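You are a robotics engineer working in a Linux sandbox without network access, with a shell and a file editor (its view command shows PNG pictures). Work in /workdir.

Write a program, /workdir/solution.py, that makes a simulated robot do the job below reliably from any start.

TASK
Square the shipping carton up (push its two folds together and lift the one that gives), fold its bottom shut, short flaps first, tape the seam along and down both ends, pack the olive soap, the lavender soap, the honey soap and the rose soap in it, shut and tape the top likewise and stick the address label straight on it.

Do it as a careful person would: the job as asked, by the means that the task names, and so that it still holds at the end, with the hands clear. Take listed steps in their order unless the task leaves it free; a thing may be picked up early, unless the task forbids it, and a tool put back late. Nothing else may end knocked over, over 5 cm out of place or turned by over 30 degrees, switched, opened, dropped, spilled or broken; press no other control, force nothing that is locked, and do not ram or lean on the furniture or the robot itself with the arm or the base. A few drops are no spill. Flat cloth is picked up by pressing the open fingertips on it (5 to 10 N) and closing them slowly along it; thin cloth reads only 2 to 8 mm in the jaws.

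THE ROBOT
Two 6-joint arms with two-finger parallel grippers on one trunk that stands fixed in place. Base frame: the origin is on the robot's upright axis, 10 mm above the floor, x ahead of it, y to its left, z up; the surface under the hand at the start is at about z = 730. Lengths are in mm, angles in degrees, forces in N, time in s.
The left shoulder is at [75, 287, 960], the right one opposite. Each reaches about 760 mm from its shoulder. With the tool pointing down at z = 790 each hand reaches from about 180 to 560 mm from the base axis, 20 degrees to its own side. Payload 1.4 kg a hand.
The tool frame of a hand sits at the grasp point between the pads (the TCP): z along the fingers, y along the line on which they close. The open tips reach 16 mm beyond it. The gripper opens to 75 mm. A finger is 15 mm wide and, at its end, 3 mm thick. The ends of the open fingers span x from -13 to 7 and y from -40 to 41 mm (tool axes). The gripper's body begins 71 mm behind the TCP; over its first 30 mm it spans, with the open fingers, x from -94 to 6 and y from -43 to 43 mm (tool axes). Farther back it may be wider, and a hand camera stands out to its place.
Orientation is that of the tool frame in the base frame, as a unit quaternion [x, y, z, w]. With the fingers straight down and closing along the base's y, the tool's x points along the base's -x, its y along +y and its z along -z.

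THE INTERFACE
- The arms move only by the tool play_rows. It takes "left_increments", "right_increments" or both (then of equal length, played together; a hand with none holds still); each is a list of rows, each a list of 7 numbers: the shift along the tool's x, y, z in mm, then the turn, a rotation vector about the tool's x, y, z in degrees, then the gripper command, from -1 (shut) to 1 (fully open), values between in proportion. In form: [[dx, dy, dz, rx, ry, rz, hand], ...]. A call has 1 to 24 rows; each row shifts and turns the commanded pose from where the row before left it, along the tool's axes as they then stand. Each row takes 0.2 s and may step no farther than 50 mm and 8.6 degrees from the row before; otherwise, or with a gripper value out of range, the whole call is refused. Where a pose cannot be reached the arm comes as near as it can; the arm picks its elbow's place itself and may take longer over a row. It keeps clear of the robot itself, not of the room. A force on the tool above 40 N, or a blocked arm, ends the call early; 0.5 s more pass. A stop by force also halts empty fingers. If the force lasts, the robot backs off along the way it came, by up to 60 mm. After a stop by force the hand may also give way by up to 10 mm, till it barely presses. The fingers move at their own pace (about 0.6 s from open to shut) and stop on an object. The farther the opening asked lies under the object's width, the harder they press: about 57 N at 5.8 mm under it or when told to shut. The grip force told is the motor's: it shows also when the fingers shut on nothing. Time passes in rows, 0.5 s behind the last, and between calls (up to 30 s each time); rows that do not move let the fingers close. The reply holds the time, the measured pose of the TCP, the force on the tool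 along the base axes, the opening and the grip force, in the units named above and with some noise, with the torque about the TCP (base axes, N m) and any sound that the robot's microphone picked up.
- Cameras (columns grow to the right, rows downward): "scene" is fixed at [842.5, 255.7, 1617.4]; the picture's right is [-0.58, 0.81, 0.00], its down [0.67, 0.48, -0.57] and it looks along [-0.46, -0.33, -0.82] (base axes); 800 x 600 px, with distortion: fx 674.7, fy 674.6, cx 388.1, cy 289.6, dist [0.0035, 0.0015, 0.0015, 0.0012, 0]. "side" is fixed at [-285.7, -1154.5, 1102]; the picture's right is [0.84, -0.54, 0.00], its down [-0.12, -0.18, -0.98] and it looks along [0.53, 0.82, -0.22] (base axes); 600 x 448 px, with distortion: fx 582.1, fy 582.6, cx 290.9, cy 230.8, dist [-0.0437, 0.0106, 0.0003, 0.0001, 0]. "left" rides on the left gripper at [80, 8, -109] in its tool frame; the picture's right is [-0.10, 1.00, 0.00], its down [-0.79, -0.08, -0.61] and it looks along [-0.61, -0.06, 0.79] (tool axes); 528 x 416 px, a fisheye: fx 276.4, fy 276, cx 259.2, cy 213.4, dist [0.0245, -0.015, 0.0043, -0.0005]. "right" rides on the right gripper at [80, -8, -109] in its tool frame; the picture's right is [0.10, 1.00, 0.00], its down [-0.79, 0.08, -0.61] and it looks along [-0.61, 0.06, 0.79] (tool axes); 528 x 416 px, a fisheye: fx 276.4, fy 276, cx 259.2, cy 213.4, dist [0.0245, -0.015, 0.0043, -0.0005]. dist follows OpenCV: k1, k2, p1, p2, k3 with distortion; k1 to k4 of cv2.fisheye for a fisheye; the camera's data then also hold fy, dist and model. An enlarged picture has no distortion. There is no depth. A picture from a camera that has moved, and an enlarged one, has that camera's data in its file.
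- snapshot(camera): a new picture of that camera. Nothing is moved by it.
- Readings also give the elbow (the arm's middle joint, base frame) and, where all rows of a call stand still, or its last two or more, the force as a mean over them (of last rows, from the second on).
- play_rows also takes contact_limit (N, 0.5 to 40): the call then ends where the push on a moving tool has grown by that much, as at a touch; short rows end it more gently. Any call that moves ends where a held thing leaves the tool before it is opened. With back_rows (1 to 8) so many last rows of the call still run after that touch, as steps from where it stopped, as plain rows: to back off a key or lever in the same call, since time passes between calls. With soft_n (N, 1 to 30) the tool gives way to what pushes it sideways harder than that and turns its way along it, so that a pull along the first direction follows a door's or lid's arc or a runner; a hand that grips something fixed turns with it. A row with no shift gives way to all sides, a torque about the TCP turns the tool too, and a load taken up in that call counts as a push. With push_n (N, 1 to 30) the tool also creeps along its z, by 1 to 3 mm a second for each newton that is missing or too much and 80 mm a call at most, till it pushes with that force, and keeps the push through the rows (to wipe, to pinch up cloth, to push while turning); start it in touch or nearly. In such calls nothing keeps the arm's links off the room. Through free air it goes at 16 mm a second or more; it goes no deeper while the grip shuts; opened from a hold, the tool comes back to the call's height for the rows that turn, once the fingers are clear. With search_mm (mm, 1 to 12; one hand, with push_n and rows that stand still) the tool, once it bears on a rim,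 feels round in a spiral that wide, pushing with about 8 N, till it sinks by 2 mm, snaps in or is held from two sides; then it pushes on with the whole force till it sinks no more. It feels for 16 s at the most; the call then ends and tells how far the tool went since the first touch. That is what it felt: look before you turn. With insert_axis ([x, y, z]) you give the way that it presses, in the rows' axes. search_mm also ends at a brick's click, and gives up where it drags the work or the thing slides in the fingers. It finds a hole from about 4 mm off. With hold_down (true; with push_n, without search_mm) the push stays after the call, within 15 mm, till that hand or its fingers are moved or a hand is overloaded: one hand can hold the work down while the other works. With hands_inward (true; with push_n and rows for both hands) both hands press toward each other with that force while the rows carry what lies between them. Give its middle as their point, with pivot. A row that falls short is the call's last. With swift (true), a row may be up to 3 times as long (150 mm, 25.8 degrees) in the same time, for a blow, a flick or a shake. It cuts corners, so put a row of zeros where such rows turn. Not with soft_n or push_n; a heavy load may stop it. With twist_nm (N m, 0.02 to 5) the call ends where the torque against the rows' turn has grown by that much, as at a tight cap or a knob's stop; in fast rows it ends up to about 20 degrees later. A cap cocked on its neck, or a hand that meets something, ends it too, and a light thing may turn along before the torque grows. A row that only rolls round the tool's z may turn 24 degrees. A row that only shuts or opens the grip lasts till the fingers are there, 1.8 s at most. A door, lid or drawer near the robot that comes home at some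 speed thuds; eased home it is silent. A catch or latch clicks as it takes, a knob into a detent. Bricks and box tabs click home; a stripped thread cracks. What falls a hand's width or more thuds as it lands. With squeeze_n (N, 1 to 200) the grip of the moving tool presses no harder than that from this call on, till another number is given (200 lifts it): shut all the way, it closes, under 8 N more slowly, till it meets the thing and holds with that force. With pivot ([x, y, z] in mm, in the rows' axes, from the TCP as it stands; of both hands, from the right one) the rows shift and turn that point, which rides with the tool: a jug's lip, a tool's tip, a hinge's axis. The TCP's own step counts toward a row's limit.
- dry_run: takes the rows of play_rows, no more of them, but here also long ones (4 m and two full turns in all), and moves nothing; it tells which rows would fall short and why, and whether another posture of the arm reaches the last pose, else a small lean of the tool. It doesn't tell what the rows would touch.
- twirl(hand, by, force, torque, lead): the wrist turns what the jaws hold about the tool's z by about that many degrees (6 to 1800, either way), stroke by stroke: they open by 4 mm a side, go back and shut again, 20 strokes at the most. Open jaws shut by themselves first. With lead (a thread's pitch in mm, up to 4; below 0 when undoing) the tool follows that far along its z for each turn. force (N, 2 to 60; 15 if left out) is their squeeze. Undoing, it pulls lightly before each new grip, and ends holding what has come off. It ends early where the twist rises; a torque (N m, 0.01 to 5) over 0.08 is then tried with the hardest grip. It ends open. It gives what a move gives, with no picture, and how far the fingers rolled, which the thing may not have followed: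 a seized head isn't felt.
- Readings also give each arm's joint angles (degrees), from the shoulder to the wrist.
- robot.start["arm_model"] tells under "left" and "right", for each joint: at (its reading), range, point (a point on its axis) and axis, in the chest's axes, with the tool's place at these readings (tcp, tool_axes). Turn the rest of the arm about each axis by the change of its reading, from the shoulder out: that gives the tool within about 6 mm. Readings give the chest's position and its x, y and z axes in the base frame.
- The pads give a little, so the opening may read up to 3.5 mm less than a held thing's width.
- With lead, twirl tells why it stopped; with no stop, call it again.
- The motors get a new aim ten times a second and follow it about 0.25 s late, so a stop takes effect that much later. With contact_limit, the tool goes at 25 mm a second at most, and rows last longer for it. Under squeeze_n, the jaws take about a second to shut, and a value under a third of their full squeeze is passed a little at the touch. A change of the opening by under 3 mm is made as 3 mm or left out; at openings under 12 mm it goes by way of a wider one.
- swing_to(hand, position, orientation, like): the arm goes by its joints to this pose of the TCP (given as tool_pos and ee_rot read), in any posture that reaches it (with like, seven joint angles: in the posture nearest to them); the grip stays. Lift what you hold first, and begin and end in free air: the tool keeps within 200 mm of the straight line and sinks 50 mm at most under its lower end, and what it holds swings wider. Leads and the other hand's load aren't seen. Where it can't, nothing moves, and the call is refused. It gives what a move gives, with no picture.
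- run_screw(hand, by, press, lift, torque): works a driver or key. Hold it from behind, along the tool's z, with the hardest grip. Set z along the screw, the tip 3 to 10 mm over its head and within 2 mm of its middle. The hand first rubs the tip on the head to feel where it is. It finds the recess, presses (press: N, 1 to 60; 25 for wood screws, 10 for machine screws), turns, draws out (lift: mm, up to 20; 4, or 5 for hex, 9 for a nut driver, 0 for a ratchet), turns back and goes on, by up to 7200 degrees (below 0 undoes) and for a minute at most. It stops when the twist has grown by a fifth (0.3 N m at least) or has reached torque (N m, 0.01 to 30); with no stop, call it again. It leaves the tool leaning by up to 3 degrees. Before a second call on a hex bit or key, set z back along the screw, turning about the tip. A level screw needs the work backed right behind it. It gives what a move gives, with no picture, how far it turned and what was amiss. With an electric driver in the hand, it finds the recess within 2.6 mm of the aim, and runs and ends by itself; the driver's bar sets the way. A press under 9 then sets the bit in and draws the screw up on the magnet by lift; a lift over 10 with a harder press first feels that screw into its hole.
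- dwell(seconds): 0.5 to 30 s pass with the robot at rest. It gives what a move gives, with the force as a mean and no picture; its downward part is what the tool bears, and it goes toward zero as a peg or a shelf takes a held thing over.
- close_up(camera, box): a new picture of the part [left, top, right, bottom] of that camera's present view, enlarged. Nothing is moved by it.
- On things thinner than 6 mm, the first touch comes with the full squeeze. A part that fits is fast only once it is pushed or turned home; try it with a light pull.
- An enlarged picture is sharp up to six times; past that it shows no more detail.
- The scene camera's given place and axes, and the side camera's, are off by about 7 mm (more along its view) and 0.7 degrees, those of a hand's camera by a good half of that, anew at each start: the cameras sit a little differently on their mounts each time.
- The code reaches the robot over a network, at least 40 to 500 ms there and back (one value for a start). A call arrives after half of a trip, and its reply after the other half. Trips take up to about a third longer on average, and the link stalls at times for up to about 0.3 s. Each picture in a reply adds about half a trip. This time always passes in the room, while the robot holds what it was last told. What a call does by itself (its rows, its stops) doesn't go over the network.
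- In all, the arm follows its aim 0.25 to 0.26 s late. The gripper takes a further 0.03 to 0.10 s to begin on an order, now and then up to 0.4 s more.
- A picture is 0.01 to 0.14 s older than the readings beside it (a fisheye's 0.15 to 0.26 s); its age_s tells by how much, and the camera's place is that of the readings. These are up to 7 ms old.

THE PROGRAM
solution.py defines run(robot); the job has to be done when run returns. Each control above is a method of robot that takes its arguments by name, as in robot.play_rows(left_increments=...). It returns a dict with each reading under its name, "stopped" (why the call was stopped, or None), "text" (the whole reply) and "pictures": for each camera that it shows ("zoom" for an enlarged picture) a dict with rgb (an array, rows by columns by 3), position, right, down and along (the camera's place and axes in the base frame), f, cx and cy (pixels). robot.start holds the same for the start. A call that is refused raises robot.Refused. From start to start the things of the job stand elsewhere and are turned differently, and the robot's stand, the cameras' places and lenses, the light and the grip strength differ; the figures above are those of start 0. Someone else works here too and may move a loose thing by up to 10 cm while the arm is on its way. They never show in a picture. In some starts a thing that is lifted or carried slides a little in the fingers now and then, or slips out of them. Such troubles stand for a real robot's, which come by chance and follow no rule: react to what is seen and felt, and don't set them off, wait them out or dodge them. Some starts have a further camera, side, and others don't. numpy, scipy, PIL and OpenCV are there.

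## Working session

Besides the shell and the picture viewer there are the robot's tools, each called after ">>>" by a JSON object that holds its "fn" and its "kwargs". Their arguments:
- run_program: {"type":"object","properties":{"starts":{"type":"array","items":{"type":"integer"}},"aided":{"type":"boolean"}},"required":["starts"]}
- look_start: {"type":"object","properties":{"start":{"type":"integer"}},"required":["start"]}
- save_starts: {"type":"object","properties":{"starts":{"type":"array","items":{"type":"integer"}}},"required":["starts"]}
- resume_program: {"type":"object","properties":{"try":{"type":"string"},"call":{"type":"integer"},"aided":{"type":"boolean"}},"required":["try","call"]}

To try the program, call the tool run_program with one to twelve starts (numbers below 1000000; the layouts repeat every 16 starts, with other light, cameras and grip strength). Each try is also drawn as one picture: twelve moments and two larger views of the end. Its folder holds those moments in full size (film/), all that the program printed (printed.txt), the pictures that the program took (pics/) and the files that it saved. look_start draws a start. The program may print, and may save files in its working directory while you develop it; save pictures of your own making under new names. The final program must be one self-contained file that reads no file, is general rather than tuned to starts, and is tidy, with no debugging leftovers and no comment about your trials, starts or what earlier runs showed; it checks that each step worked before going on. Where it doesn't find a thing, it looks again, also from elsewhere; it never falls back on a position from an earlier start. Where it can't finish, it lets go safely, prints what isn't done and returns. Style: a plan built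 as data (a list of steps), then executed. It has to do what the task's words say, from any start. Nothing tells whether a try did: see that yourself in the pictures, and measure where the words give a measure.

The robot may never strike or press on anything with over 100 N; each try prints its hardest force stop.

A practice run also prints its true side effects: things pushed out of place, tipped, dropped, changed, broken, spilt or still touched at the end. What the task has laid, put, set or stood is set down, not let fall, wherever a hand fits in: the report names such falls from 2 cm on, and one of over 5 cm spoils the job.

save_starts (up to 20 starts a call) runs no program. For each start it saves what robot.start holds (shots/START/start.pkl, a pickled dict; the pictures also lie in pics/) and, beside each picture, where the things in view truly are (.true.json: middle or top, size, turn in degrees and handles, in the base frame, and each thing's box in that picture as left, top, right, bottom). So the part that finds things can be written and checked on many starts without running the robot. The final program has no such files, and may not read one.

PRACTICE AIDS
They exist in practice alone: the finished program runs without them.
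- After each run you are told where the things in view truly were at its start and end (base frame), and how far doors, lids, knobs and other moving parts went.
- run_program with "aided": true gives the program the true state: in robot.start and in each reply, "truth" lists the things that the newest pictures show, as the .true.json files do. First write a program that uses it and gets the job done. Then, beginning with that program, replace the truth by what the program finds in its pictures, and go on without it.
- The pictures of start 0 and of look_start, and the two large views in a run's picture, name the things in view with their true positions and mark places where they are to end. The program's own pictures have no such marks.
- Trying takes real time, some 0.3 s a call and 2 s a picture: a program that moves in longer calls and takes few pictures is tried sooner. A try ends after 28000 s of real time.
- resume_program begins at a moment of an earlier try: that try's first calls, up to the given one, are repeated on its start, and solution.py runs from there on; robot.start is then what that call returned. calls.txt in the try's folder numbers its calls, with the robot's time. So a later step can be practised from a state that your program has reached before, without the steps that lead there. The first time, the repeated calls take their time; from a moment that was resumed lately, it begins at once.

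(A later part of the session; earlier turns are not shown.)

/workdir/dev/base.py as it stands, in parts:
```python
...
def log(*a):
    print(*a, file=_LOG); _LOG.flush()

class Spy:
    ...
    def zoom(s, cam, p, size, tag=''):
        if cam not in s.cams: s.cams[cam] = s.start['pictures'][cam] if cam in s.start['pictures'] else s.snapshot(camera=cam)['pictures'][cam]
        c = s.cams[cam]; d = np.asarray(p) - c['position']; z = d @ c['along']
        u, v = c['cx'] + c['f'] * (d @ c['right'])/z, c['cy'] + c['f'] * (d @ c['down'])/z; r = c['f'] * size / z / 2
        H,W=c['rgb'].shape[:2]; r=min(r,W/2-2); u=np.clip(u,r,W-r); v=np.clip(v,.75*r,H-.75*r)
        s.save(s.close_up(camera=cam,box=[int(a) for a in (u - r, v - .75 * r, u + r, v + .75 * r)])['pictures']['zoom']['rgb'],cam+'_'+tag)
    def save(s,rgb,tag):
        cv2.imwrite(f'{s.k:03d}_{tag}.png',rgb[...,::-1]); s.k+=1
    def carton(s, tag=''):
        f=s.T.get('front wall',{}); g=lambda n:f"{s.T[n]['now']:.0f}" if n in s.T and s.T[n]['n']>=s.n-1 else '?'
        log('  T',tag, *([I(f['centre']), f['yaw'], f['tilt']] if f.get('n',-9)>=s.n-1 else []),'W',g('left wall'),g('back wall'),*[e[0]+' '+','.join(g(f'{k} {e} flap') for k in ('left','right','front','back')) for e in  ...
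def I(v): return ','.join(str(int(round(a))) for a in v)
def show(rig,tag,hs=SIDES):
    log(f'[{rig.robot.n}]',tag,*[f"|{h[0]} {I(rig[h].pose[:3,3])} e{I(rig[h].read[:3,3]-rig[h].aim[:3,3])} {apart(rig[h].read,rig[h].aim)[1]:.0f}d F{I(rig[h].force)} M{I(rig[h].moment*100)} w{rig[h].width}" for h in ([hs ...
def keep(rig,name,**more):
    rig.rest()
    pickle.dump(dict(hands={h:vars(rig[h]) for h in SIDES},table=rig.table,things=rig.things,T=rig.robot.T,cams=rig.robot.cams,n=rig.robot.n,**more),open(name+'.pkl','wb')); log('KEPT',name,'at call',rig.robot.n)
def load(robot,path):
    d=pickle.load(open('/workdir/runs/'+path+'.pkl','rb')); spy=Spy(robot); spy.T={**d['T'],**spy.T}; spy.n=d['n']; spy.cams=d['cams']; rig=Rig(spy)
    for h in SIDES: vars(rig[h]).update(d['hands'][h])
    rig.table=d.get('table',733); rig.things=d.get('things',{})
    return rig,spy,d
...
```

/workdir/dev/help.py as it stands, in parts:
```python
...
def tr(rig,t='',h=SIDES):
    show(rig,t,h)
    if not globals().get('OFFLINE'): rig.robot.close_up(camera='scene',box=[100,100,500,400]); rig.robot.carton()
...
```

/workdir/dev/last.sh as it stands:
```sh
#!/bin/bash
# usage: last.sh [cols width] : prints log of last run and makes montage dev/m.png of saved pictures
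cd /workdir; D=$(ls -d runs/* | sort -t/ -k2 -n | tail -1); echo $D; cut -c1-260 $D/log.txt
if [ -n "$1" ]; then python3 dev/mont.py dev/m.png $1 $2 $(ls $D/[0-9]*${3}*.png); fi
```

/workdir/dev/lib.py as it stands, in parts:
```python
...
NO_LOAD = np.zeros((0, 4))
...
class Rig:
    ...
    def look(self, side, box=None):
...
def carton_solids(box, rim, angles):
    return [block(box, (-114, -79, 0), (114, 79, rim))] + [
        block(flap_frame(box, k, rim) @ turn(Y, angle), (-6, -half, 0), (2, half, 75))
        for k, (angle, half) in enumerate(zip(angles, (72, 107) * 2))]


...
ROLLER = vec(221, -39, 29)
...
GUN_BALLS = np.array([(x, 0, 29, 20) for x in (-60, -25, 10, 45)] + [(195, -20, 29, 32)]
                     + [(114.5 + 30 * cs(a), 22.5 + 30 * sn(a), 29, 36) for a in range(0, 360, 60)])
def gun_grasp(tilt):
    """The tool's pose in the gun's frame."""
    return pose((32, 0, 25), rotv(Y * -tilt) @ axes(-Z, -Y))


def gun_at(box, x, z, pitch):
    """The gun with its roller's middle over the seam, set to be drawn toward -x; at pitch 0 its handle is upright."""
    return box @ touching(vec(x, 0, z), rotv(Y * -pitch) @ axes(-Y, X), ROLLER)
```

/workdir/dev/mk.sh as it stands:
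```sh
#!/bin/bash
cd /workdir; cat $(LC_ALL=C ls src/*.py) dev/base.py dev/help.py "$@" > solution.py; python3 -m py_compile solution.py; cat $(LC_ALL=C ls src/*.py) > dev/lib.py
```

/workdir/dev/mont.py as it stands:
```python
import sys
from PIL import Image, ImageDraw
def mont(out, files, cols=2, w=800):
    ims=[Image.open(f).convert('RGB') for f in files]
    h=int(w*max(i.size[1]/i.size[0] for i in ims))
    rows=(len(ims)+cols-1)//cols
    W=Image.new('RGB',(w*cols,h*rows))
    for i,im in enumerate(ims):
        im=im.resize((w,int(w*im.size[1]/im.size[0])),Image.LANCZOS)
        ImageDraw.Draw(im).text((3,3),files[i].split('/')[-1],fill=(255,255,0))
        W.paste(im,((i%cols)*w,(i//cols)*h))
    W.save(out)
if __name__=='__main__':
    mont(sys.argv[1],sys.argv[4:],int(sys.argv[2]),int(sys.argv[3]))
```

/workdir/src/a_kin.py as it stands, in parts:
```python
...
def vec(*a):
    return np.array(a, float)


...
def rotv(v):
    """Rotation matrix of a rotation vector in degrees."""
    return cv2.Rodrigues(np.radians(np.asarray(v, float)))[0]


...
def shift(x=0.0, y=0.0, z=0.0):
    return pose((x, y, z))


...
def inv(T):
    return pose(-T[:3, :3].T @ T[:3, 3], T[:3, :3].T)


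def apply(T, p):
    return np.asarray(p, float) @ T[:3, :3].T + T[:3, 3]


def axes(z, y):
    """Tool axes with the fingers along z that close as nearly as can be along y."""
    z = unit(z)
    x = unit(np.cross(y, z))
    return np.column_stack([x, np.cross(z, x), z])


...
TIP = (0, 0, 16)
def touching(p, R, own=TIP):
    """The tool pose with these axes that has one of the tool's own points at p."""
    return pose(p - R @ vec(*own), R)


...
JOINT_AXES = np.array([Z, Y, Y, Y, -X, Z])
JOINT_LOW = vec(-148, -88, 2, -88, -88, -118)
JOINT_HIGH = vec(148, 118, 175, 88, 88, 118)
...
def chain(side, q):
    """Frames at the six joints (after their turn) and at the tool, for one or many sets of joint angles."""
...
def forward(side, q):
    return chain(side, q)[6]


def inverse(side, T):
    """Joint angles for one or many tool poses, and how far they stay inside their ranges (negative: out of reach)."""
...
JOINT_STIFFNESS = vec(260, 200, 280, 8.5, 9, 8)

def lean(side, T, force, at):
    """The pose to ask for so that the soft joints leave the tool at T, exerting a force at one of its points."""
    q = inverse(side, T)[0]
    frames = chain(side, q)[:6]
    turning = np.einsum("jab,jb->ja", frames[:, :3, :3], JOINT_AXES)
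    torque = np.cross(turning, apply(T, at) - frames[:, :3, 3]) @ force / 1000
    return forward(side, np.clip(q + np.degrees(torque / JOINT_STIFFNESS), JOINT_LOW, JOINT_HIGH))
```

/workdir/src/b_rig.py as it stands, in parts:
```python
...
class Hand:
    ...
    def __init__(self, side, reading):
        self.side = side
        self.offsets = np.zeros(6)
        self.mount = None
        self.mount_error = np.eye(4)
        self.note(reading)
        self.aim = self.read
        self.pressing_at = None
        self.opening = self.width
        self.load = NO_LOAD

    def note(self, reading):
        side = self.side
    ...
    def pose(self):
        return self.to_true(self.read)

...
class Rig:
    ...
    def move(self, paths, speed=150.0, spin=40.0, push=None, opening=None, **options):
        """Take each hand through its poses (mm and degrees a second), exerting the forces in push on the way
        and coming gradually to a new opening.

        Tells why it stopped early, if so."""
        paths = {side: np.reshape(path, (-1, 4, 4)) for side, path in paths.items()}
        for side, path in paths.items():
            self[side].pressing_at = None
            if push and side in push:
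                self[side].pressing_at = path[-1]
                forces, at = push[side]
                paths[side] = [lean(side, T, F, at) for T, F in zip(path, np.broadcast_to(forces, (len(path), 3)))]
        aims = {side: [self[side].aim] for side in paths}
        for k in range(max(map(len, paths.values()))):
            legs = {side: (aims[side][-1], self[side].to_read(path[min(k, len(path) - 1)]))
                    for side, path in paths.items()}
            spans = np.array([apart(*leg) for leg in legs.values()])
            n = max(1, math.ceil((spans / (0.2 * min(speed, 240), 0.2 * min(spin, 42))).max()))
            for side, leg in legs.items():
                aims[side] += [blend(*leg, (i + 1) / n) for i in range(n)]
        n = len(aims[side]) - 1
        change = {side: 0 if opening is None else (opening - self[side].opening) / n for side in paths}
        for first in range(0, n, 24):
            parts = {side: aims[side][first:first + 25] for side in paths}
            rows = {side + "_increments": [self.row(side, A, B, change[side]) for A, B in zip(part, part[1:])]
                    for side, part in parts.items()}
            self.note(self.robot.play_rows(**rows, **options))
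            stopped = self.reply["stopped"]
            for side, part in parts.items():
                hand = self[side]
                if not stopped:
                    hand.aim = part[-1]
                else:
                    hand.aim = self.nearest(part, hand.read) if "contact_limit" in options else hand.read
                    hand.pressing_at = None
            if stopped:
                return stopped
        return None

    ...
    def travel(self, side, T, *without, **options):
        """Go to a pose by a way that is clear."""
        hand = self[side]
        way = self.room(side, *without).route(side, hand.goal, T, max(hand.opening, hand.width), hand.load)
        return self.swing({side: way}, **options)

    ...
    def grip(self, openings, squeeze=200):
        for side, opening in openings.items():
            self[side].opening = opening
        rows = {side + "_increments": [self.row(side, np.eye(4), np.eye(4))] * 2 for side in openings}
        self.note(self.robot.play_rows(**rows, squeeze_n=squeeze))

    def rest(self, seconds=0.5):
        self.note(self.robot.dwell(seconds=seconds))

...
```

>>> {"fn": "resume_program", "kwargs": {"try": "036_start7", "call": 247, "aided": true}}

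```text
start 7: the program ran to its end; ended at 440 s after 40 calls; force stops 0; side effects: none; picture: runs/037_start7/film.png
truly, at the start (base frame, mm): shipping carton middle [412.0, -76.0, 735.0], turned -89.0 degrees; olive soap middle [323.0, 152.0, 750.0], turned 177.0 degrees; shipping carton inside top [372.0, -76.0, 812.0], turned -89.0 degrees; lavender soap middle [348.0, 287.0, 750.0], turned -26.0 degrees; honey soap middle [444.0, 115.0, 750.0], turned -3.0 degrees; rose soap middle [493.0, 283.0, 750.0], turned -161.0 degrees; address label middle [551.0, 151.0, 808.0], turned -89.0 degrees; shipping carton left bottom flap middle [331.0, -42.0, 742.0], turned to 0.0 degrees (shut 90.0, open 0.0); shipping carton front bottom flap middle [328.0, -77.0, 735.0], turned to 0.0 degrees (shut 90.0, open 0.0); shipping carton left wall middle [411.0, -41.0, 742.0], turned to 2.0 degrees (shut 90.0, open 0.0); shipping carton back bottom flap middle [330.0, -227.0, 744.0], turned to 0.0 degrees (shut 90.0, open 0.0); shipping carton left top flap middle [491.0, -39.0, 742.0], turned to 0.0 degrees (shut 90.0, open 0.0); label feeder middle [589.0, 152.0, 771.0], turned -89.0 degrees; shipping carton back wall middle [414.0, -226.0, 744.0], turned to 178.0 degrees (shut 90.0, open 0.0); shipping carton front top flap middle [496.0, -74.0, 735.0], turned to 0.0 degrees (shut 90.0, open 0.0); shipping carton right bottom flap middle [335.0, -262.0, 738.0], turned to -0.0 degrees (shut 90.0, open 0.0)
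truly, at the end (base frame, mm): shipping carton middle [347.0, -153.0, 855.0], turned -77.0 degrees; olive soap middle [323.0, 152.0, 750.0], turned 177.0 degrees; shipping carton inside top [422.0, -136.0, 894.0], turned -77.0 degrees; lavender soap middle [348.0, 287.0, 750.0], turned -26.0 degrees; honey soap middle [444.0, 115.0, 750.0], turned -3.0 degrees; rose soap middle [493.0, 283.0, 750.0], turned -161.0 degrees; address label middle [551.0, 151.0, 808.0], turned -89.0 degrees; shipping carton back bottom flap middle [468.0, -126.0, 924.0], turned to 52.8 degrees (shut 90.0, open 0.0); shipping carton left wall middle [397.0, -28.0, 855.0], turned to 89.3 degrees (shut 90.0, open 0.0); shipping carton front bottom flap middle [377.0, -146.0, 924.0], turned to 52.9 degrees (shut 90.0, open 0.0); shipping carton left bottom flap middle [405.0, -65.0, 898.0], turned to 87.7 degrees (shut 90.0, open 0.0); shipping carton left top flap middle [397.0, -28.0, 775.0], turned to 1.2 degrees (shut 90.0, open 0.0); shipping carton right bottom flap middle [440.0, -208.0, 898.0], turned to 87.7 degrees (shut 90.0, open 0.0); shipping carton back wall middle [497.0, -119.0, 855.0], turned to 90.7 degrees (shut 90.0, open 0.0); shipping carton right wall middle [448.0, -245.0, 855.0], turned to 89.3 degrees (shut 90.0, open 0.0); shipping carton front top flap middle [348.0, -153.0, 771.0], turned to 1.2 degrees (shut 90.0, open 0.0)
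truly, parts that move: shipping carton left bottom flap turns from 90 (shut) to 0 (open) degrees: 0 at the start, 0 to 129.2 on the way, 87.7 at the end; shipping carton front bottom flap turns from 90 (shut) to 0 (open) degrees: 0 at the start, 0 to 90.3 on the way, 52.9 at the end; shipping carton left wall turns from 90 (shut) to 0 (open) degrees: 2 at the start, 2 to 89.3 on the way, 89.3 at the end; shipping carton back bottom flap turns from 90 (shut) to 0 (open) degrees: 0 at the start, -1.5 to 90.3 on the way, 52.8 at the end; shipping carton left top flap turns from 90 (shut) to 0 (open) degrees: 0 at the start, 0 to 1.2 on the way, 1.2 at the end; shipping carton back wall turns from 90 (shut) to 0 (open) degrees: 178 at the start, 90.7 to 178 on the way, 90.7 at the end; shipping carton front top flap turns from 90 (shut) to 0 (open) degrees: 0 at the start, -3 to 1.3 on the way, 1.2 at the end; shipping carton right bottom flap turns from 90 (shut) to 0 (open) degrees: -0 at the start, -0 to 130.6 on the way, 87.7 at the end
```

```bash
cd /workdir && dev/last.sh 4 380
```

```text
runs/037_start7
[247] look
  T  346,-143,855 -75.0 90 W 87 93 b 75,76,-0,-2 t 1,?,?,1
  pick 6.1 0 of 100 z -7,54,-84 x -10,83,54
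[250] look
  T  346,-142,855 -75.0 90 W 87 93 b 111,95,-0,-2 t 1,?,?,1
[252] wedge |r 440,-72,896 e-1,3,4 1d F0,0,4 M-12,1,-1 w0.0
  T  346,-142,855 -75.0 90 W 87 93 b 111,95,-0,-2 t 1,?,?,1
  pick 18.0 4 of 476 z 43,-75,-50 x -87,-50,0
[256] 7 dev -4,3,-10 |l 369,-71,944 e5,-11,20 6d F-1,-2,4 M4,-8,-7 w0.0
  T  346,-142,855 -75.0 90 W 87 93 b 111,95,59,-2 t 1,?,?,1
[258] near 55 |r 440,-72,896 e-1,3,4 1d F-1,1,4 M-11,-3,-7 w0.0
  T  346,-142,855 -75.0 90 W 87 93 b 111,95,59,-2 t 1,?,?,1
[262] 11 dev -4,-6,-7 |l 372,-69,907 e9,-18,35 9d F0,4,12 M-13,-7,3 w0.0
  T  348,-144,855 -76.0 90 W 88 92 b 90,90,90,-1 t 1,?,-1,?
[264] near 90
  T  348,-144,855 -76.0 90 W 88 92 b 90,90,90,-1 t 1,?,-1,?
[265] look
  T  348,-144,855 -76.0 90 W 88 92 b 90,90,90,-1 t 1,?,-1,?
KEPT near at call 267
  pick 26.4 143 of 476 z 30,50,-81 x -31,85,42
[269] 7 dev 1,-9,-10 |r 441,-134,946 e9,7,15 5d F1,0,10 M-36,6,-2 w0.0
  T  351,-143,855 -76.0 90 W 89 91 b 90,90,90,58 t 1,?,-3,?
[271] 9 dev 1,-10,-13 |r 427,-138,916 e11,8,19 6d F2,0,8 M-4,-4,-4 w0.0
  T  349,-144,855 -76.0 90 W 89 91 b 90,90,90,90 t 1,?,?,3
[273] 11 dev -1,-7,-4 |r 432,-136,916 e5,12,19 7d F-4,-1,11 M3,-4,3 w0.0
  T  352,-143,855 -76.0 90 W 89 91 b 90,90,90,90 t 1,?,?,4
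[275] far 90 |l 374,-69,907 e12,-18,34 9d F-1,0,10 M-13,-6,4 w0.0
  T  352,-143,855 -76.0 90 W 89 91 b 90,90,90,90 t 1,?,?,4
[276] look
  T  352,-143,855 -76.0 90 W 89 91 b 90,90,90,90 t 1,?,?,4
KEPT both at call 278
  pick 25.9 2 of 6 z 19,-74,-64 x -16,62,-77
[284] held |l 358,22,859 e1,-2,2 1d F1,0,1 M-6,0,-1 w69.8
  T  347,-153,855 -77.0 90 W 89 91 b 88,88,53,53 t 1,?,1,?
[285] look
  T  347,-153,855 -77.0 90 W 89 91 b 88,88,53,53 t 1,?,1,?
KEPT held at call 287
```

View /workdir/dev/m.png

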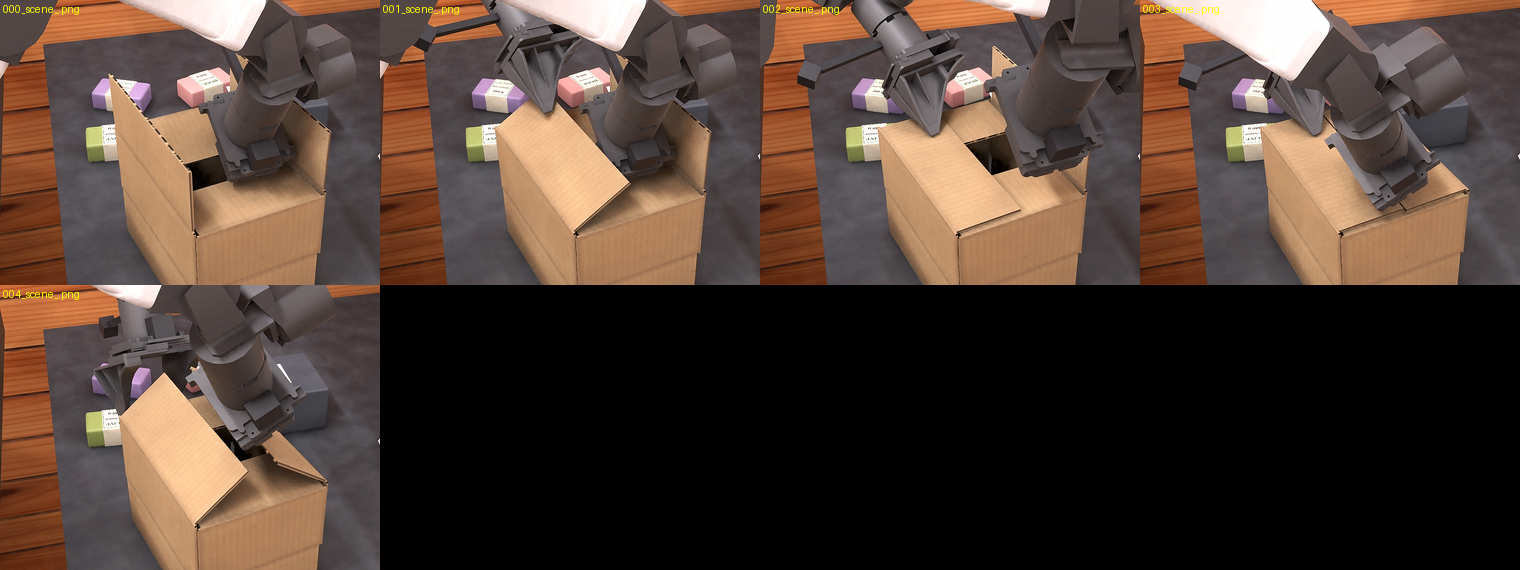

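```bash
cd /workdir
ls runs/028_start7 runs/029_start7 runs/028_start7/pics | head -80; cat dev/exp1.py | head -5; grep -l gun_grasp dev/*.py runs/028_start7/* 2>/dev/null
```

```text
runs/028_start7:
000_side_.png
001_scene_.png
002_r.png
003_side_.png
004_scene_.png
005_r.png
006_side_.png
007_scene_.png
008_r.png
009_side_.png
010_scene_.png
011_r.png
calls.txt
drawn.pkl
film
film.png
gun.pkl
log.txt
pics
printed.txt
solution.py

runs/028_start7/pics:
090_side.json
090_side.png
091_zoom.json
091_zoom.png
092_scene.json
092_scene.png
093_zoom.json
093_zoom.png
094_right.json
094_right.png
099_zoom.json
099_zoom.png
100_zoom.json
100_zoom.png
101_right.json
101_right.png
107_zoom.json
107_zoom.png
108_zoom.json
108_zoom.png
109_right.json
109_right.png
115_zoom.json
115_zoom.png
117_zoom.json
117_zoom.png
118_right.json
118_right.png

runs/029_start7:
000_side_.png
001_side_.png
002_side_.png
003_side_.png
004_side_.png
calls.txt
film
film.png
log.txt
pics
printed.txt
solution.py

def run(robot):
    import time
    np.set_printoptions(precision=1,suppress=True,linewidth=200)
    def show(tag,r):
dev/lib.py
runs/028_start7/solution.py
```

```bash
cd /workdir && sed -n '/^def run(robot)/,$p' runs/028_start7/solution.py; python3 dev/mont.py dev/m.png 3 520 runs/028_start7/000_side_.png runs/028_start7/001_scene_.png runs/028_start7/002_r.png runs/029_start7/000_side_.png runs/029_start7/002_side_.png runs/029_start7/004_side_.png
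```

```text
def run(robot):
    rig,spy,d=load(robot,'005_start7/cal'); L,R=rig['left'],rig['right']; h='right'; off=globals().get('OFFLINE'); rig.table=733
    G=pose((383,-501,733),rotv(Z*11)); g=gun_grasp(30); R.opening=60
    def see(t):
        rig.rest(); show(rig,t,h); p=apply(R.pose@inv(g),ROLLER); log('   roller',I(p)); spy.zoom('side',p+Z*30,260); spy.zoom('scene',p+Z*30,300)
        if not off: spy.save(rig.look(h).rgb,'r')
    rig.travel(h,G@shift(0,0,70)@g); rig.move({h:G@g},speed=80); rig.grip({h:0}); show(rig,'grip',h)
    rig.move({h:G@shift(0,0,150)@g},speed=100); see('lift')
    B=pose((410,-200,733)); R.load=np.c_[apply(inv(g),GUN_BALLS[:,:3]),GUN_BALLS[:,3]]
    P=[gun_at(B,x,z,10)@g for x,z in ((90,70),(90,13+12.5),(30,13+12.5),(-60,13+12.5))]; log(inverse(h,np.array(P)))
    rig.travel(h,P[0]); see('over'); keep(rig,'gun',g=g)
    ro=apply(inv(g),ROLLER); pu={h:(vec(0,0,-6),ro)}
    rig.move({h:P[1]},speed=50); rig.move({h:P[1]},push=pu); see('press')
    rig.move({h:P[2]},speed=40,push=pu); rig.rest(); show(rig,'mid',h); rig.move({h:P[3]},speed=40,push=pu); see('drawn'); spy.carton()
    log(rig.reply['text'][-300:]); log([ (n,t) for n,t in spy.T.items() if 'tape' in n]); keep(rig,'drawn',g=g)
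```

View /workdir/dev/m.png

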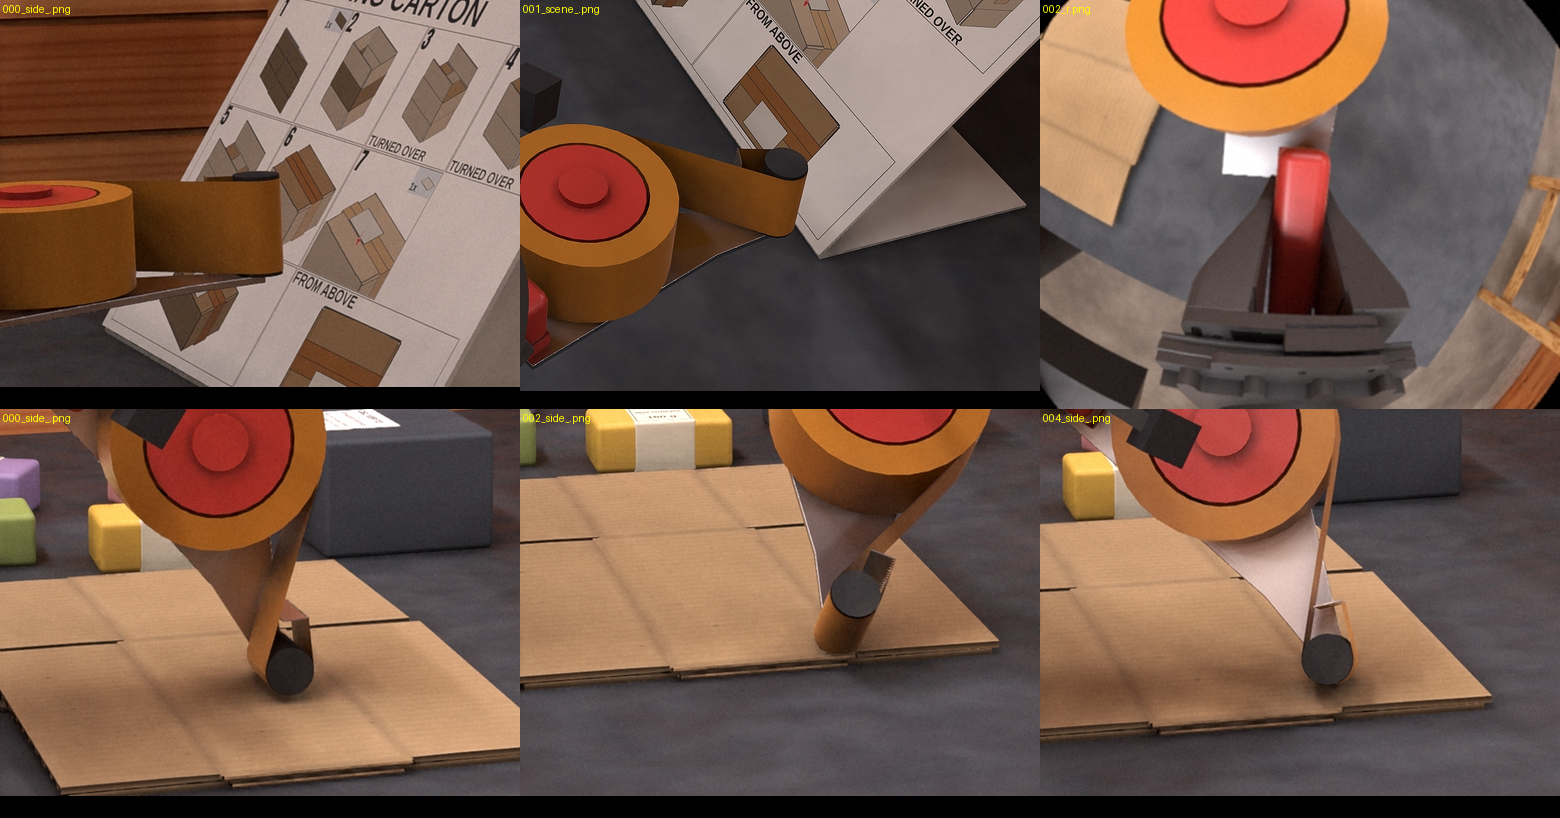

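```bash
cd /workdir && python3 - <<'E'
s=open('src/a_kin.py').read()
a=s.index("def lean(")
s=s[:a]+'''def lean(side, T, loads):
    """The pose to ask for so that the soft joints leave the tool at T, exerting forces at points of its own."""
    q = inverse(side, T)[0]
    frames = chain(side, q)[:6]
    turning = np.einsum("jab,jb->ja", frames[:, :3, :3], JOINT_AXES)
    torque = sum(np.cross(turning, apply(T, at) - frames[:, :3, 3]) @ force for force, at in loads) / 1000
    return forward(side, np.clip(q + np.degrees(torque / JOINT_STIFFNESS), JOINT_LOW, JOINT_HIGH))
'''
open('src/a_kin.py','w').write(s)
s=open('src/b_rig.py').read()
a=s.index("            self[side].pressing_at = None\n            if push"); b=s.index("        aims = {side: [self[side].aim]")
s=s[:a]+'''            hand = self[side]
            hand.pressing_at = path[-1]
            forces, at = (push or {}).get(side, (np.zeros(3), TIP))
            paths[side] = [lean(side, T, [(F, at), hand.burden])
                           for T, F in zip(path, np.broadcast_to(forces, (len(path), 3)))]
'''+s[b:]
s=s.replace("        self.load = NO_LOAD\n","        self.load = NO_LOAD\n        self.burden = (np.zeros(3), TIP)\n")
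open('src/b_rig.py','w').write(s)
E
cat > dev/exp.py <<'E'
def run(robot):
    rig,spy,d=load(robot,'037_start7/held'); L,R=rig['left'],rig['right']; off=globals().get('OFFLINE')
    B=d['B']; H=166.5; top=H+4; rig.things['carton']=carton_solids(B,H,[88,53,88,53]); h='right'
    rig.move({'left':[shift(0,40,0)@L.pose,shift(0,40,130)@L.pose]})
    G=pose((383,-501,733),rotv(Z*11)); g=gun_grasp(25); R.opening=60; ro=apply(inv(g),ROLLER)
    def see(t,cam='scene'):
        rig.rest(); p=apply(R.pose,ro); show(rig,t+' roller '+I(apply(inv(B),p)-top*Z),h); spy.zoom(cam,p,300); spy.carton()
    rig.travel(h,G@shift(0,0,70)@g); rig.move({h:G@g},speed=80); rig.grip({h:0}); R.burden=(4.5*Z,apply(inv(g),(100,10,27)))
    rig.move({h:G@shift(0,0,150)@g},speed=100); R.load=np.c_[apply(inv(g),GUN_BALLS[:,:3]),GUN_BALLS[:,3]]
    Q=[B@touching(vec(-80,0,top+up),rotv(Y*-40)@axes(-Z,Y)) for up in (55,30,0)]; L.opening=64
    rig.travel('left',Q[0]); rig.move({'left':Q[1]},speed=50); rig.move({'left':Q[2]},speed=40,push={'left':(-14*Z,TIP)}); rig.move({'left':Q[2]},speed=40,push={'left':(-22*Z,TIP)}); tr(rig,'hold '+I(apply(inv(B)@L.pose,TIP)),'left')
    at=lambda x,z,p: gun_at(B,x,top+z,p)@g; w=114+12.5
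    P=[at(w+35,-45,3),at(w,-45,3),at(w,0,3),at(114,13,10),at(0,13,15),at(-114,13,50),at(-w,-70,55),at(-w,-70,30)]; log(inverse(h,np.array(P))[1])
    rig.travel(h,P[0]); see('before'); keep(rig,'gun',g=g,B=B)
    rig.move({h:P[1]},speed=40); rig.move({h:P[1]},speed=60,push={h:(-4*B[:3,0],ro)}); see('pressed')
    rig.move({h:at(w,-8,3)},speed=30,push={h:(-4*B[:3,0],ro)}); see('up')
    rig.move({h:[at(w,-4,3),at(w-3,10,5),at(110,14,10)]},speed=60); see('over')
    rig.move({h:[at(100,12.5,10),at(20,12.5,15)]},speed=50,push={h:(-6*Z,ro)}); see('along'); keep(rig,'along',g=g,B=B)
    log([(n,t) for n,t in spy.T.items() if 'tape' in n])
E
dev/mk.sh dev/exp.py && python3 dev/fake.py 037_start7/held 2>&1 | cut -c1-200
```

```text
[296] hold -155,-34,117 |l 355,14,865 e0,0,0 0d F0,0,0 M0,0,0 w64.0
[53.3 51.1 61.3 62.9 59.8 18.8 15.5 31.3]
[299] before roller 175,34,-18 |r 482,-322,1077 e0,0,0 0d F0,0,0 M0,0,0 w0.0
KEPT gun at call 300
[303] pressed roller 82,22,-20 |r 465,-262,1069 e0,0,0 0d F0,0,0 M0,0,0 w0.0
[305] up roller 82,22,17 |r 464,-262,1106 e0,0,0 0d F0,0,0 M0,0,0 w0.0
[307] over roller 117,36,44 |r 465,-247,1139 e0,0,0 0d F0,0,0 M0,0,0 w0.0
[309] along roller 24,-11,5 |r 424,-146,1101 e0,0,0 0d F0,0,0 M0,0,0 w0.0
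KEPT along at call 310
[('red tape gun', {'name': 'red tape gun', 'centre': [472.0, -466.0, 762.0], 'size': [307.0, 125.0, 58.0], 'yaw': 11.0, 'tilt': 0, 'foot_top_z': [733.0, 791.0], 'handles': [[383.0, -501.0, 762.0]], 'n
robot s 36
```

>>> {"fn": "resume_program", "kwargs": {"try": "037_start7", "call": 287, "aided": true}}

```text
start 7: the program ran to its end; ended at 490 s after 29 calls; force stops 0; side effects: so carton back bottom is still touched; so carton front bottom is still touched; so gun is still touched; picture: runs/038_start7/film.png
truly, at the start (base frame, mm): shipping carton middle [412.0, -76.0, 735.0], turned -89.0 degrees; olive soap middle [323.0, 152.0, 750.0], turned 177.0 degrees; shipping carton inside top [372.0, -76.0, 812.0], turned -89.0 degrees; lavender soap middle [348.0, 287.0, 750.0], turned -26.0 degrees; honey soap middle [444.0, 115.0, 750.0], turned -3.0 degrees; rose soap middle [493.0, 283.0, 750.0], turned -161.0 degrees; address label middle [551.0, 151.0, 808.0], turned -89.0 degrees; shipping carton left bottom flap middle [331.0, -42.0, 742.0], turned to 0.0 degrees (shut 90.0, open 0.0); shipping carton front bottom flap middle [328.0, -77.0, 735.0], turned to 0.0 degrees (shut 90.0, open 0.0); shipping carton left wall middle [411.0, -41.0, 742.0], turned to 2.0 degrees (shut 90.0, open 0.0); shipping carton back bottom flap middle [330.0, -227.0, 744.0], turned to 0.0 degrees (shut 90.0, open 0.0); shipping carton left top flap middle [491.0, -39.0, 742.0], turned to 0.0 degrees (shut 90.0, open 0.0); label feeder middle [589.0, 152.0, 771.0], turned -89.0 degrees; shipping carton back wall middle [414.0, -226.0, 744.0], turned to 178.0 degrees (shut 90.0, open 0.0); shipping carton front top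 flap middle [496.0, -74.0, 735.0], turned to 0.0 degrees (shut 90.0, open 0.0); shipping carton right bottom flap middle [335.0, -262.0, 738.0], turned to -0.0 degrees (shut 90.0, open 0.0)
truly, at the end (base frame, mm): shipping carton middle [348.0, -153.0, 855.0], turned -77.0 degrees; olive soap middle [323.0, 152.0, 750.0], turned 177.0 degrees; shipping carton inside top [423.0, -135.0, 894.0], turned -77.0 degrees; lavender soap middle [348.0, 287.0, 750.0], turned -26.0 degrees; honey soap middle [444.0, 115.0, 750.0], turned -3.0 degrees; rose soap middle [493.0, 283.0, 750.0], turned -161.0 degrees; address label middle [551.0, 151.0, 808.0], turned -89.0 degrees; shipping carton left bottom flap middle [406.0, -65.0, 897.0], turned to 90.0 degrees (shut 90.0, open 0.0); shipping carton left wall middle [397.0, -27.0, 855.0], turned to 89.3 degrees (shut 90.0, open 0.0); red tape gun middle [440.0, -169.0, 1064.0], turned -72.0 degrees; shipping carton back bottom flap middle [461.0, -128.0, 900.0], turned to 90.3 degrees (shut 90.0, open 0.0); shipping carton front bottom flap middle [385.0, -144.0, 900.0], turned to 90.3 degrees (shut 90.0, open 0.0); shipping carton back wall middle [498.0, -119.0, 855.0], turned to 90.7 degrees (shut 90.0, open 0.0); shipping carton left top flap middle [398.0, -28.0, 775.0], turned to 1.2 degrees (shut 90.0, open 0.0); shipping carton right bottom flap middle [440.0, -208.0, 897.0], turned to 90.1 degrees (shut 90.0, open 0.0); shipping carton back top flap middle [498.0, -119.0, 771.0], turned to 0.3 degrees (shut 90.0, open 0.0)
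truly, parts that move: shipping carton left bottom flap turns from 90 (shut) to 0 (open) degrees: 0 at the start, 0 to 111.1 on the way, 90 at the end; shipping carton front bottom flap turns from 90 (shut) to 0 (open) degrees: 0 at the start, 0 to 90.3 on the way, 90.3 at the end; shipping carton left wall turns from 90 (shut) to 0 (open) degrees: 2 at the start, 2 to 89.3 on the way, 89.3 at the end; shipping carton back bottom flap turns from 90 (shut) to 0 (open) degrees: 0 at the start, -1.5 to 90.3 on the way, 90.3 at the end; shipping carton left top flap turns from 90 (shut) to 0 (open) degrees: 0 at the start, 0 to 1.2 on the way, 1.2 at the end; shipping carton back wall turns from 90 (shut) to 0 (open) degrees: 178 at the start, 90.7 to 178 on the way, 90.7 at the end; shipping carton front top flap turns from 90 (shut) to 0 (open) degrees: 0 at the start, -3 to 1.2 on the way, 1.2 at the end; shipping carton right bottom flap turns from 90 (shut) to 0 (open) degrees: -0 at the start, -0 to 95 on the way, 90.1 at the end
```

```bash
cd /workdir && dev/last.sh 3 480
```

```text
runs/038_start7
[296] hold -89,-4,158 |l 397,-41,903 e44,-54,38 19d F3,-2,31 M-21,-4,7 w63.4
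  T  348,-153,855 -77.0 90 W 89 91 b 90,90,90,90 t 1,?,?,0
[53.3 51.1 61.3 62.9 59.8 18.8 15.5 31.3]
[300] before roller 165,9,-35 |r 470,-320,1060 e-11,1,-17 5d F-1,0,-4 M12,6,0 w22.0
  T  348,-153,855 -77.0 90 W 89 91 b 90,90,90,90 t 1,?,?,0
KEPT gun at call 302
[305] pressed roller 122,10,-37 |r 463,-281,1057 e-1,-19,-12 8d F0,-4,-5 M-71,-26,-10 w22.0
  T  348,-153,855 -77.0 90 W 89 91 b 90,90,90,90 t 1,?,?,0
[308] up roller 121,6,-4 |r 460,-281,1090 e-3,-19,-17 8d F1,-4,-6 M-71,-23,-12 w22.0
  T  348,-153,855 -77.0 90 W 89 91 b 90,90,90,90 t 1,?,?,0
[311] over roller 110,13,23 |r 454,-244,1120 e-10,3,-20 4d F0,0,-5 M16,0,0 w22.0
  T  348,-153,855 -77.0 90 W 89 91 b 90,90,90,90 t 1,?,?,0
  [313] heard: rip, rip, rip
[314] along roller 30,-1,11 |r 427,-146,1106 e3,0,6 3d F-1,-2,1 M-14,-5,1 w22.0
  T  348,-153,855 -77.0 90 W 89 91 b 90,90,90,90 t 1,?,?,0
KEPT along at call 316
[('red tape gun', {'name': 'red tape gun', 'centre': [440.0, -169.0, 1064.0], 'size': [307.0, 125.0, 58.0], 'yaw': -72.0, 'tilt': 91, 'foot_top_z': [898.0, 1230.0], 'handles': [[428.0, -126.0, 1148.0]], 'n': 316})]
```

View /workdir/dev/m.png

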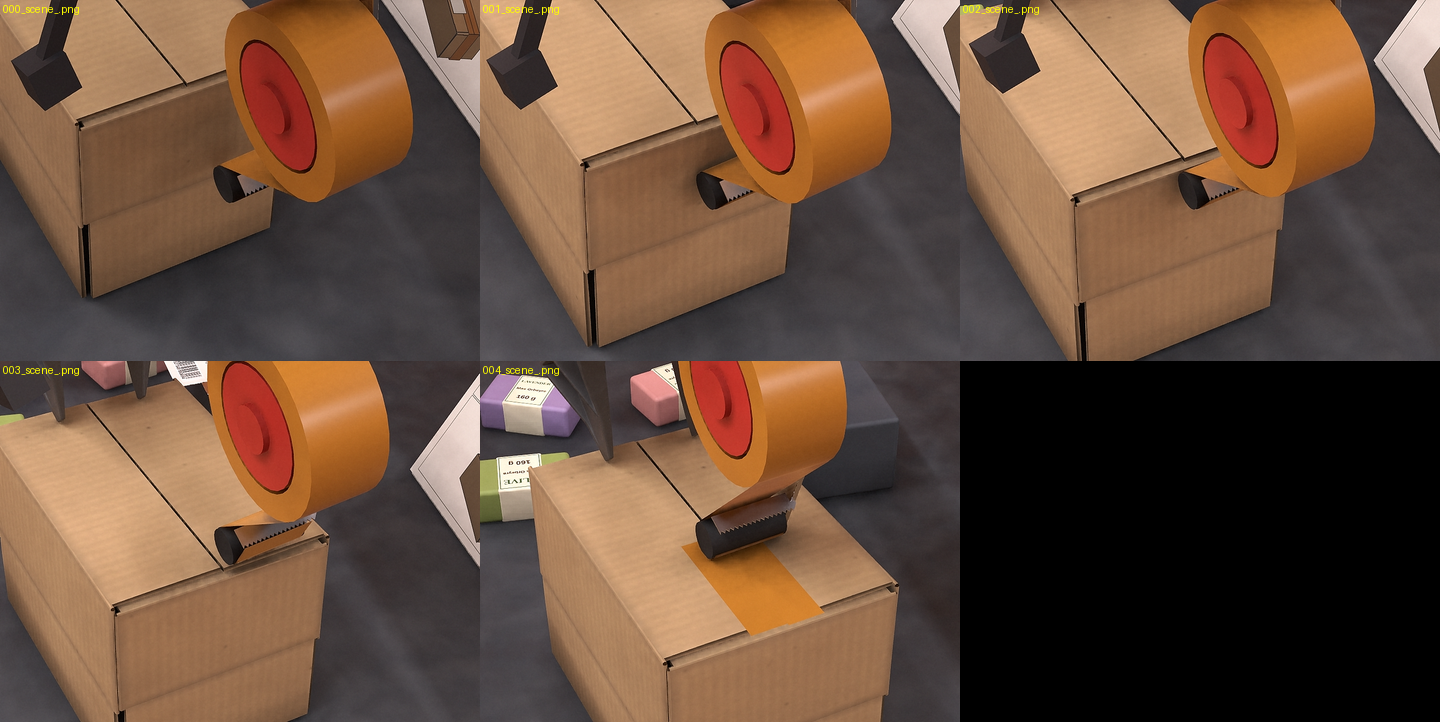

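```bash
cd /workdir
cat > dev/exp.py <<'E'
def run(robot):
    rig,spy,d=load(robot,'038_start7/gun'); L,R=rig['left'],rig['right']; off=globals().get('OFFLINE')
    B=d['B']; H=166.5; top=H+4; h='right'; g=d['g']; ro=apply(inv(g),ROLLER)
    def see(t,cam='scene',own=True):
        rig.rest(); p=apply(R.pose,ro); show(rig,t+' roller '+I(apply(inv(B),p)-top*Z),h); spy.zoom(cam,p,300); spy.carton()
        if own and not off: spy.save(rig.look(h,(160,0,400,180)).rgb,'r')
    at=lambda x,z,p: gun_at(B@shift(0,-6,0),x,top+z,p)@g; w=114+12.5
    rig.move({h:[at(w+25,-58,-15),at(w,-58,-15)]},speed=40); rig.move({h:at(w,-58,-15)},speed=60,push={h:(-4*B[:3,0],ro)}); see('pressed')
    rig.move({h:at(w,-35,-15)},speed=30,push={h:(-4*B[:3,0],ro)}); see('up',own=False)
    rig.move({h:at(w,-35,-15)},speed=60,push={h:(-8*B[:3,0],ro)}); rig.move({h:at(w,-12,-15)},speed=30,push={h:(-8*B[:3,0],ro)}); see('up 8N')
    rig.move({h:at(w,-60,-15)},speed=30,push={h:(-8*B[:3,0],ro)}); see('down 8N',own=False)
E
dev/mk.sh dev/exp.py
```

```text
(no output)
```

>>> {"fn": "resume_program", "kwargs": {"try": "038_start7", "call": 302, "aided": true}}

```text
start 7: the program ran to its end; ended at 491 s after 16 calls; force stops 0; side effects: so carton back bottom is still touched; so carton front bottom is still touched; picture: runs/039_start7/film.png
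truly, at the start (base frame, mm): shipping carton middle [412.0, -76.0, 735.0], turned -89.0 degrees; olive soap middle [323.0, 152.0, 750.0], turned 177.0 degrees; shipping carton inside top [372.0, -76.0, 812.0], turned -89.0 degrees; lavender soap middle [348.0, 287.0, 750.0], turned -26.0 degrees; honey soap middle [444.0, 115.0, 750.0], turned -3.0 degrees; rose soap middle [493.0, 283.0, 750.0], turned -161.0 degrees; address label middle [551.0, 151.0, 808.0], turned -89.0 degrees; shipping carton left bottom flap middle [331.0, -42.0, 742.0], turned to 0.0 degrees (shut 90.0, open 0.0); shipping carton front bottom flap middle [328.0, -77.0, 735.0], turned to 0.0 degrees (shut 90.0, open 0.0); shipping carton left wall middle [411.0, -41.0, 742.0], turned to 2.0 degrees (shut 90.0, open 0.0); shipping carton back bottom flap middle [330.0, -227.0, 744.0], turned to 0.0 degrees (shut 90.0, open 0.0); shipping carton left top flap middle [491.0, -39.0, 742.0], turned to 0.0 degrees (shut 90.0, open 0.0); label feeder middle [589.0, 152.0, 771.0], turned -89.0 degrees; shipping carton back wall middle [414.0, -226.0, 744.0], turned to 178.0 degrees (shut 90.0, open 0.0); shipping carton front top flap middle [496.0, -74.0, 735.0], turned to 0.0 degrees (shut 90.0, open 0.0); shipping carton right bottom flap middle [335.0, -262.0, 738.0], turned to -0.0 degrees (shut 90.0, open 0.0)
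truly, at the end (base frame, mm): shipping carton middle [355.0, -163.0, 855.0], turned -77.0 degrees; olive soap middle [323.0, 152.0, 750.0], turned 177.0 degrees; shipping carton inside top [430.0, -147.0, 894.0], turned -77.0 degrees; lavender soap middle [348.0, 287.0, 750.0], turned -26.0 degrees; honey soap middle [444.0, 115.0, 750.0], turned -3.0 degrees; address label middle [551.0, 151.0, 808.0], turned -89.0 degrees; shipping carton left bottom flap middle [413.0, -76.0, 897.0], turned to 89.4 degrees (shut 90.0, open 0.0); shipping carton left wall middle [406.0, -38.0, 855.0], turned to 89.3 degrees (shut 90.0, open 0.0); shipping carton back bottom flap middle [468.0, -140.0, 906.0], turned to 82.0 degrees (shut 90.0, open 0.0); shipping carton front bottom flap middle [392.0, -155.0, 904.0], turned to 85.5 degrees (shut 90.0, open 0.0); shipping carton back wall middle [505.0, -131.0, 855.0], turned to 90.7 degrees (shut 90.0, open 0.0); shipping carton right bottom flap middle [447.0, -219.0, 897.0], turned to 89.3 degrees (shut 90.0, open 0.0); shipping carton left top flap middle [406.0, -39.0, 775.0], turned to 1.2 degrees (shut 90.0, open 0.0); shipping carton right wall middle [455.0, -256.0, 855.0], turned to 89.3 degrees (shut 90.0, open 0.0); shipping carton back top flap middle [505.0, -131.0, 771.0], turned to 0.4 degrees (shut 90.0, open 0.0); shipping carton front top flap middle [355.0, -163.0, 771.0], turned to 0.5 degrees (shut 90.0, open 0.0)
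truly, parts that move: shipping carton left bottom flap turns from 90 (shut) to 0 (open) degrees: 0 at the start, 0 to 90 on the way, 89.4 at the end; shipping carton front bottom flap turns from 90 (shut) to 0 (open) degrees: 0 at the start, 0 to 90.3 on the way, 85.5 at the end; shipping carton left wall turns from 90 (shut) to 0 (open) degrees: 2 at the start, 2 to 89.3 on the way, 89.3 at the end; shipping carton back bottom flap turns from 90 (shut) to 0 (open) degrees: 0 at the start, 0 to 90.3 on the way, 82 at the end; shipping carton left top flap turns from 90 (shut) to 0 (open) degrees: 0 at the start, 0 to 1.2 on the way, 1.2 at the end; shipping carton back wall turns from 90 (shut) to 0 (open) degrees: 178 at the start, 90.7 to 178 on the way, 90.7 at the end; shipping carton front top flap turns from 90 (shut) to 0 (open) degrees: 0 at the start, 0 to 1.2 on the way, 0.5 at the end; shipping carton right bottom flap turns from 90 (shut) to 0 (open) degrees: -0 at the start, -0 to 90 on the way, 89.3 at the end
```

```bash
cd /workdir && dev/last.sh 3 480
```

```text
runs/039_start7
[305] pressed roller 78,-10,-32 |r 459,-319,1031 e-2,-1,0 1d F1,0,1 M-2,-3,-2 w0.0
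  T  355,-163,855 -77.0 90 W 89 91 b 89,89,85,82 t 1,?,?,0
[309] up roller 77,-11,-10 |r 459,-318,1053 e-3,0,-1 1d F0,0,-1 M-2,1,0 w0.0
  T  355,-163,855 -77.0 90 W 89 91 b 89,89,85,82 t 1,?,0,0
[313] up 8N roller 25,-40,31 |r 442,-294,1072 e-2,0,-2 1d F0,0,-1 M-5,-3,1 w0.0
  T  355,-163,855 -77.0 90 W 89 91 b 89,89,85,82 t 1,?,0,0
[317] down 8N roller 24,-42,-14 |r 440,-295,1026 e-3,-1,1 1d F0,0,1 M1,-2,0 w0.0
  T  355,-163,855 -77.0 90 W 89 91 b 89,89,86,82 t 1,?,?,0
```

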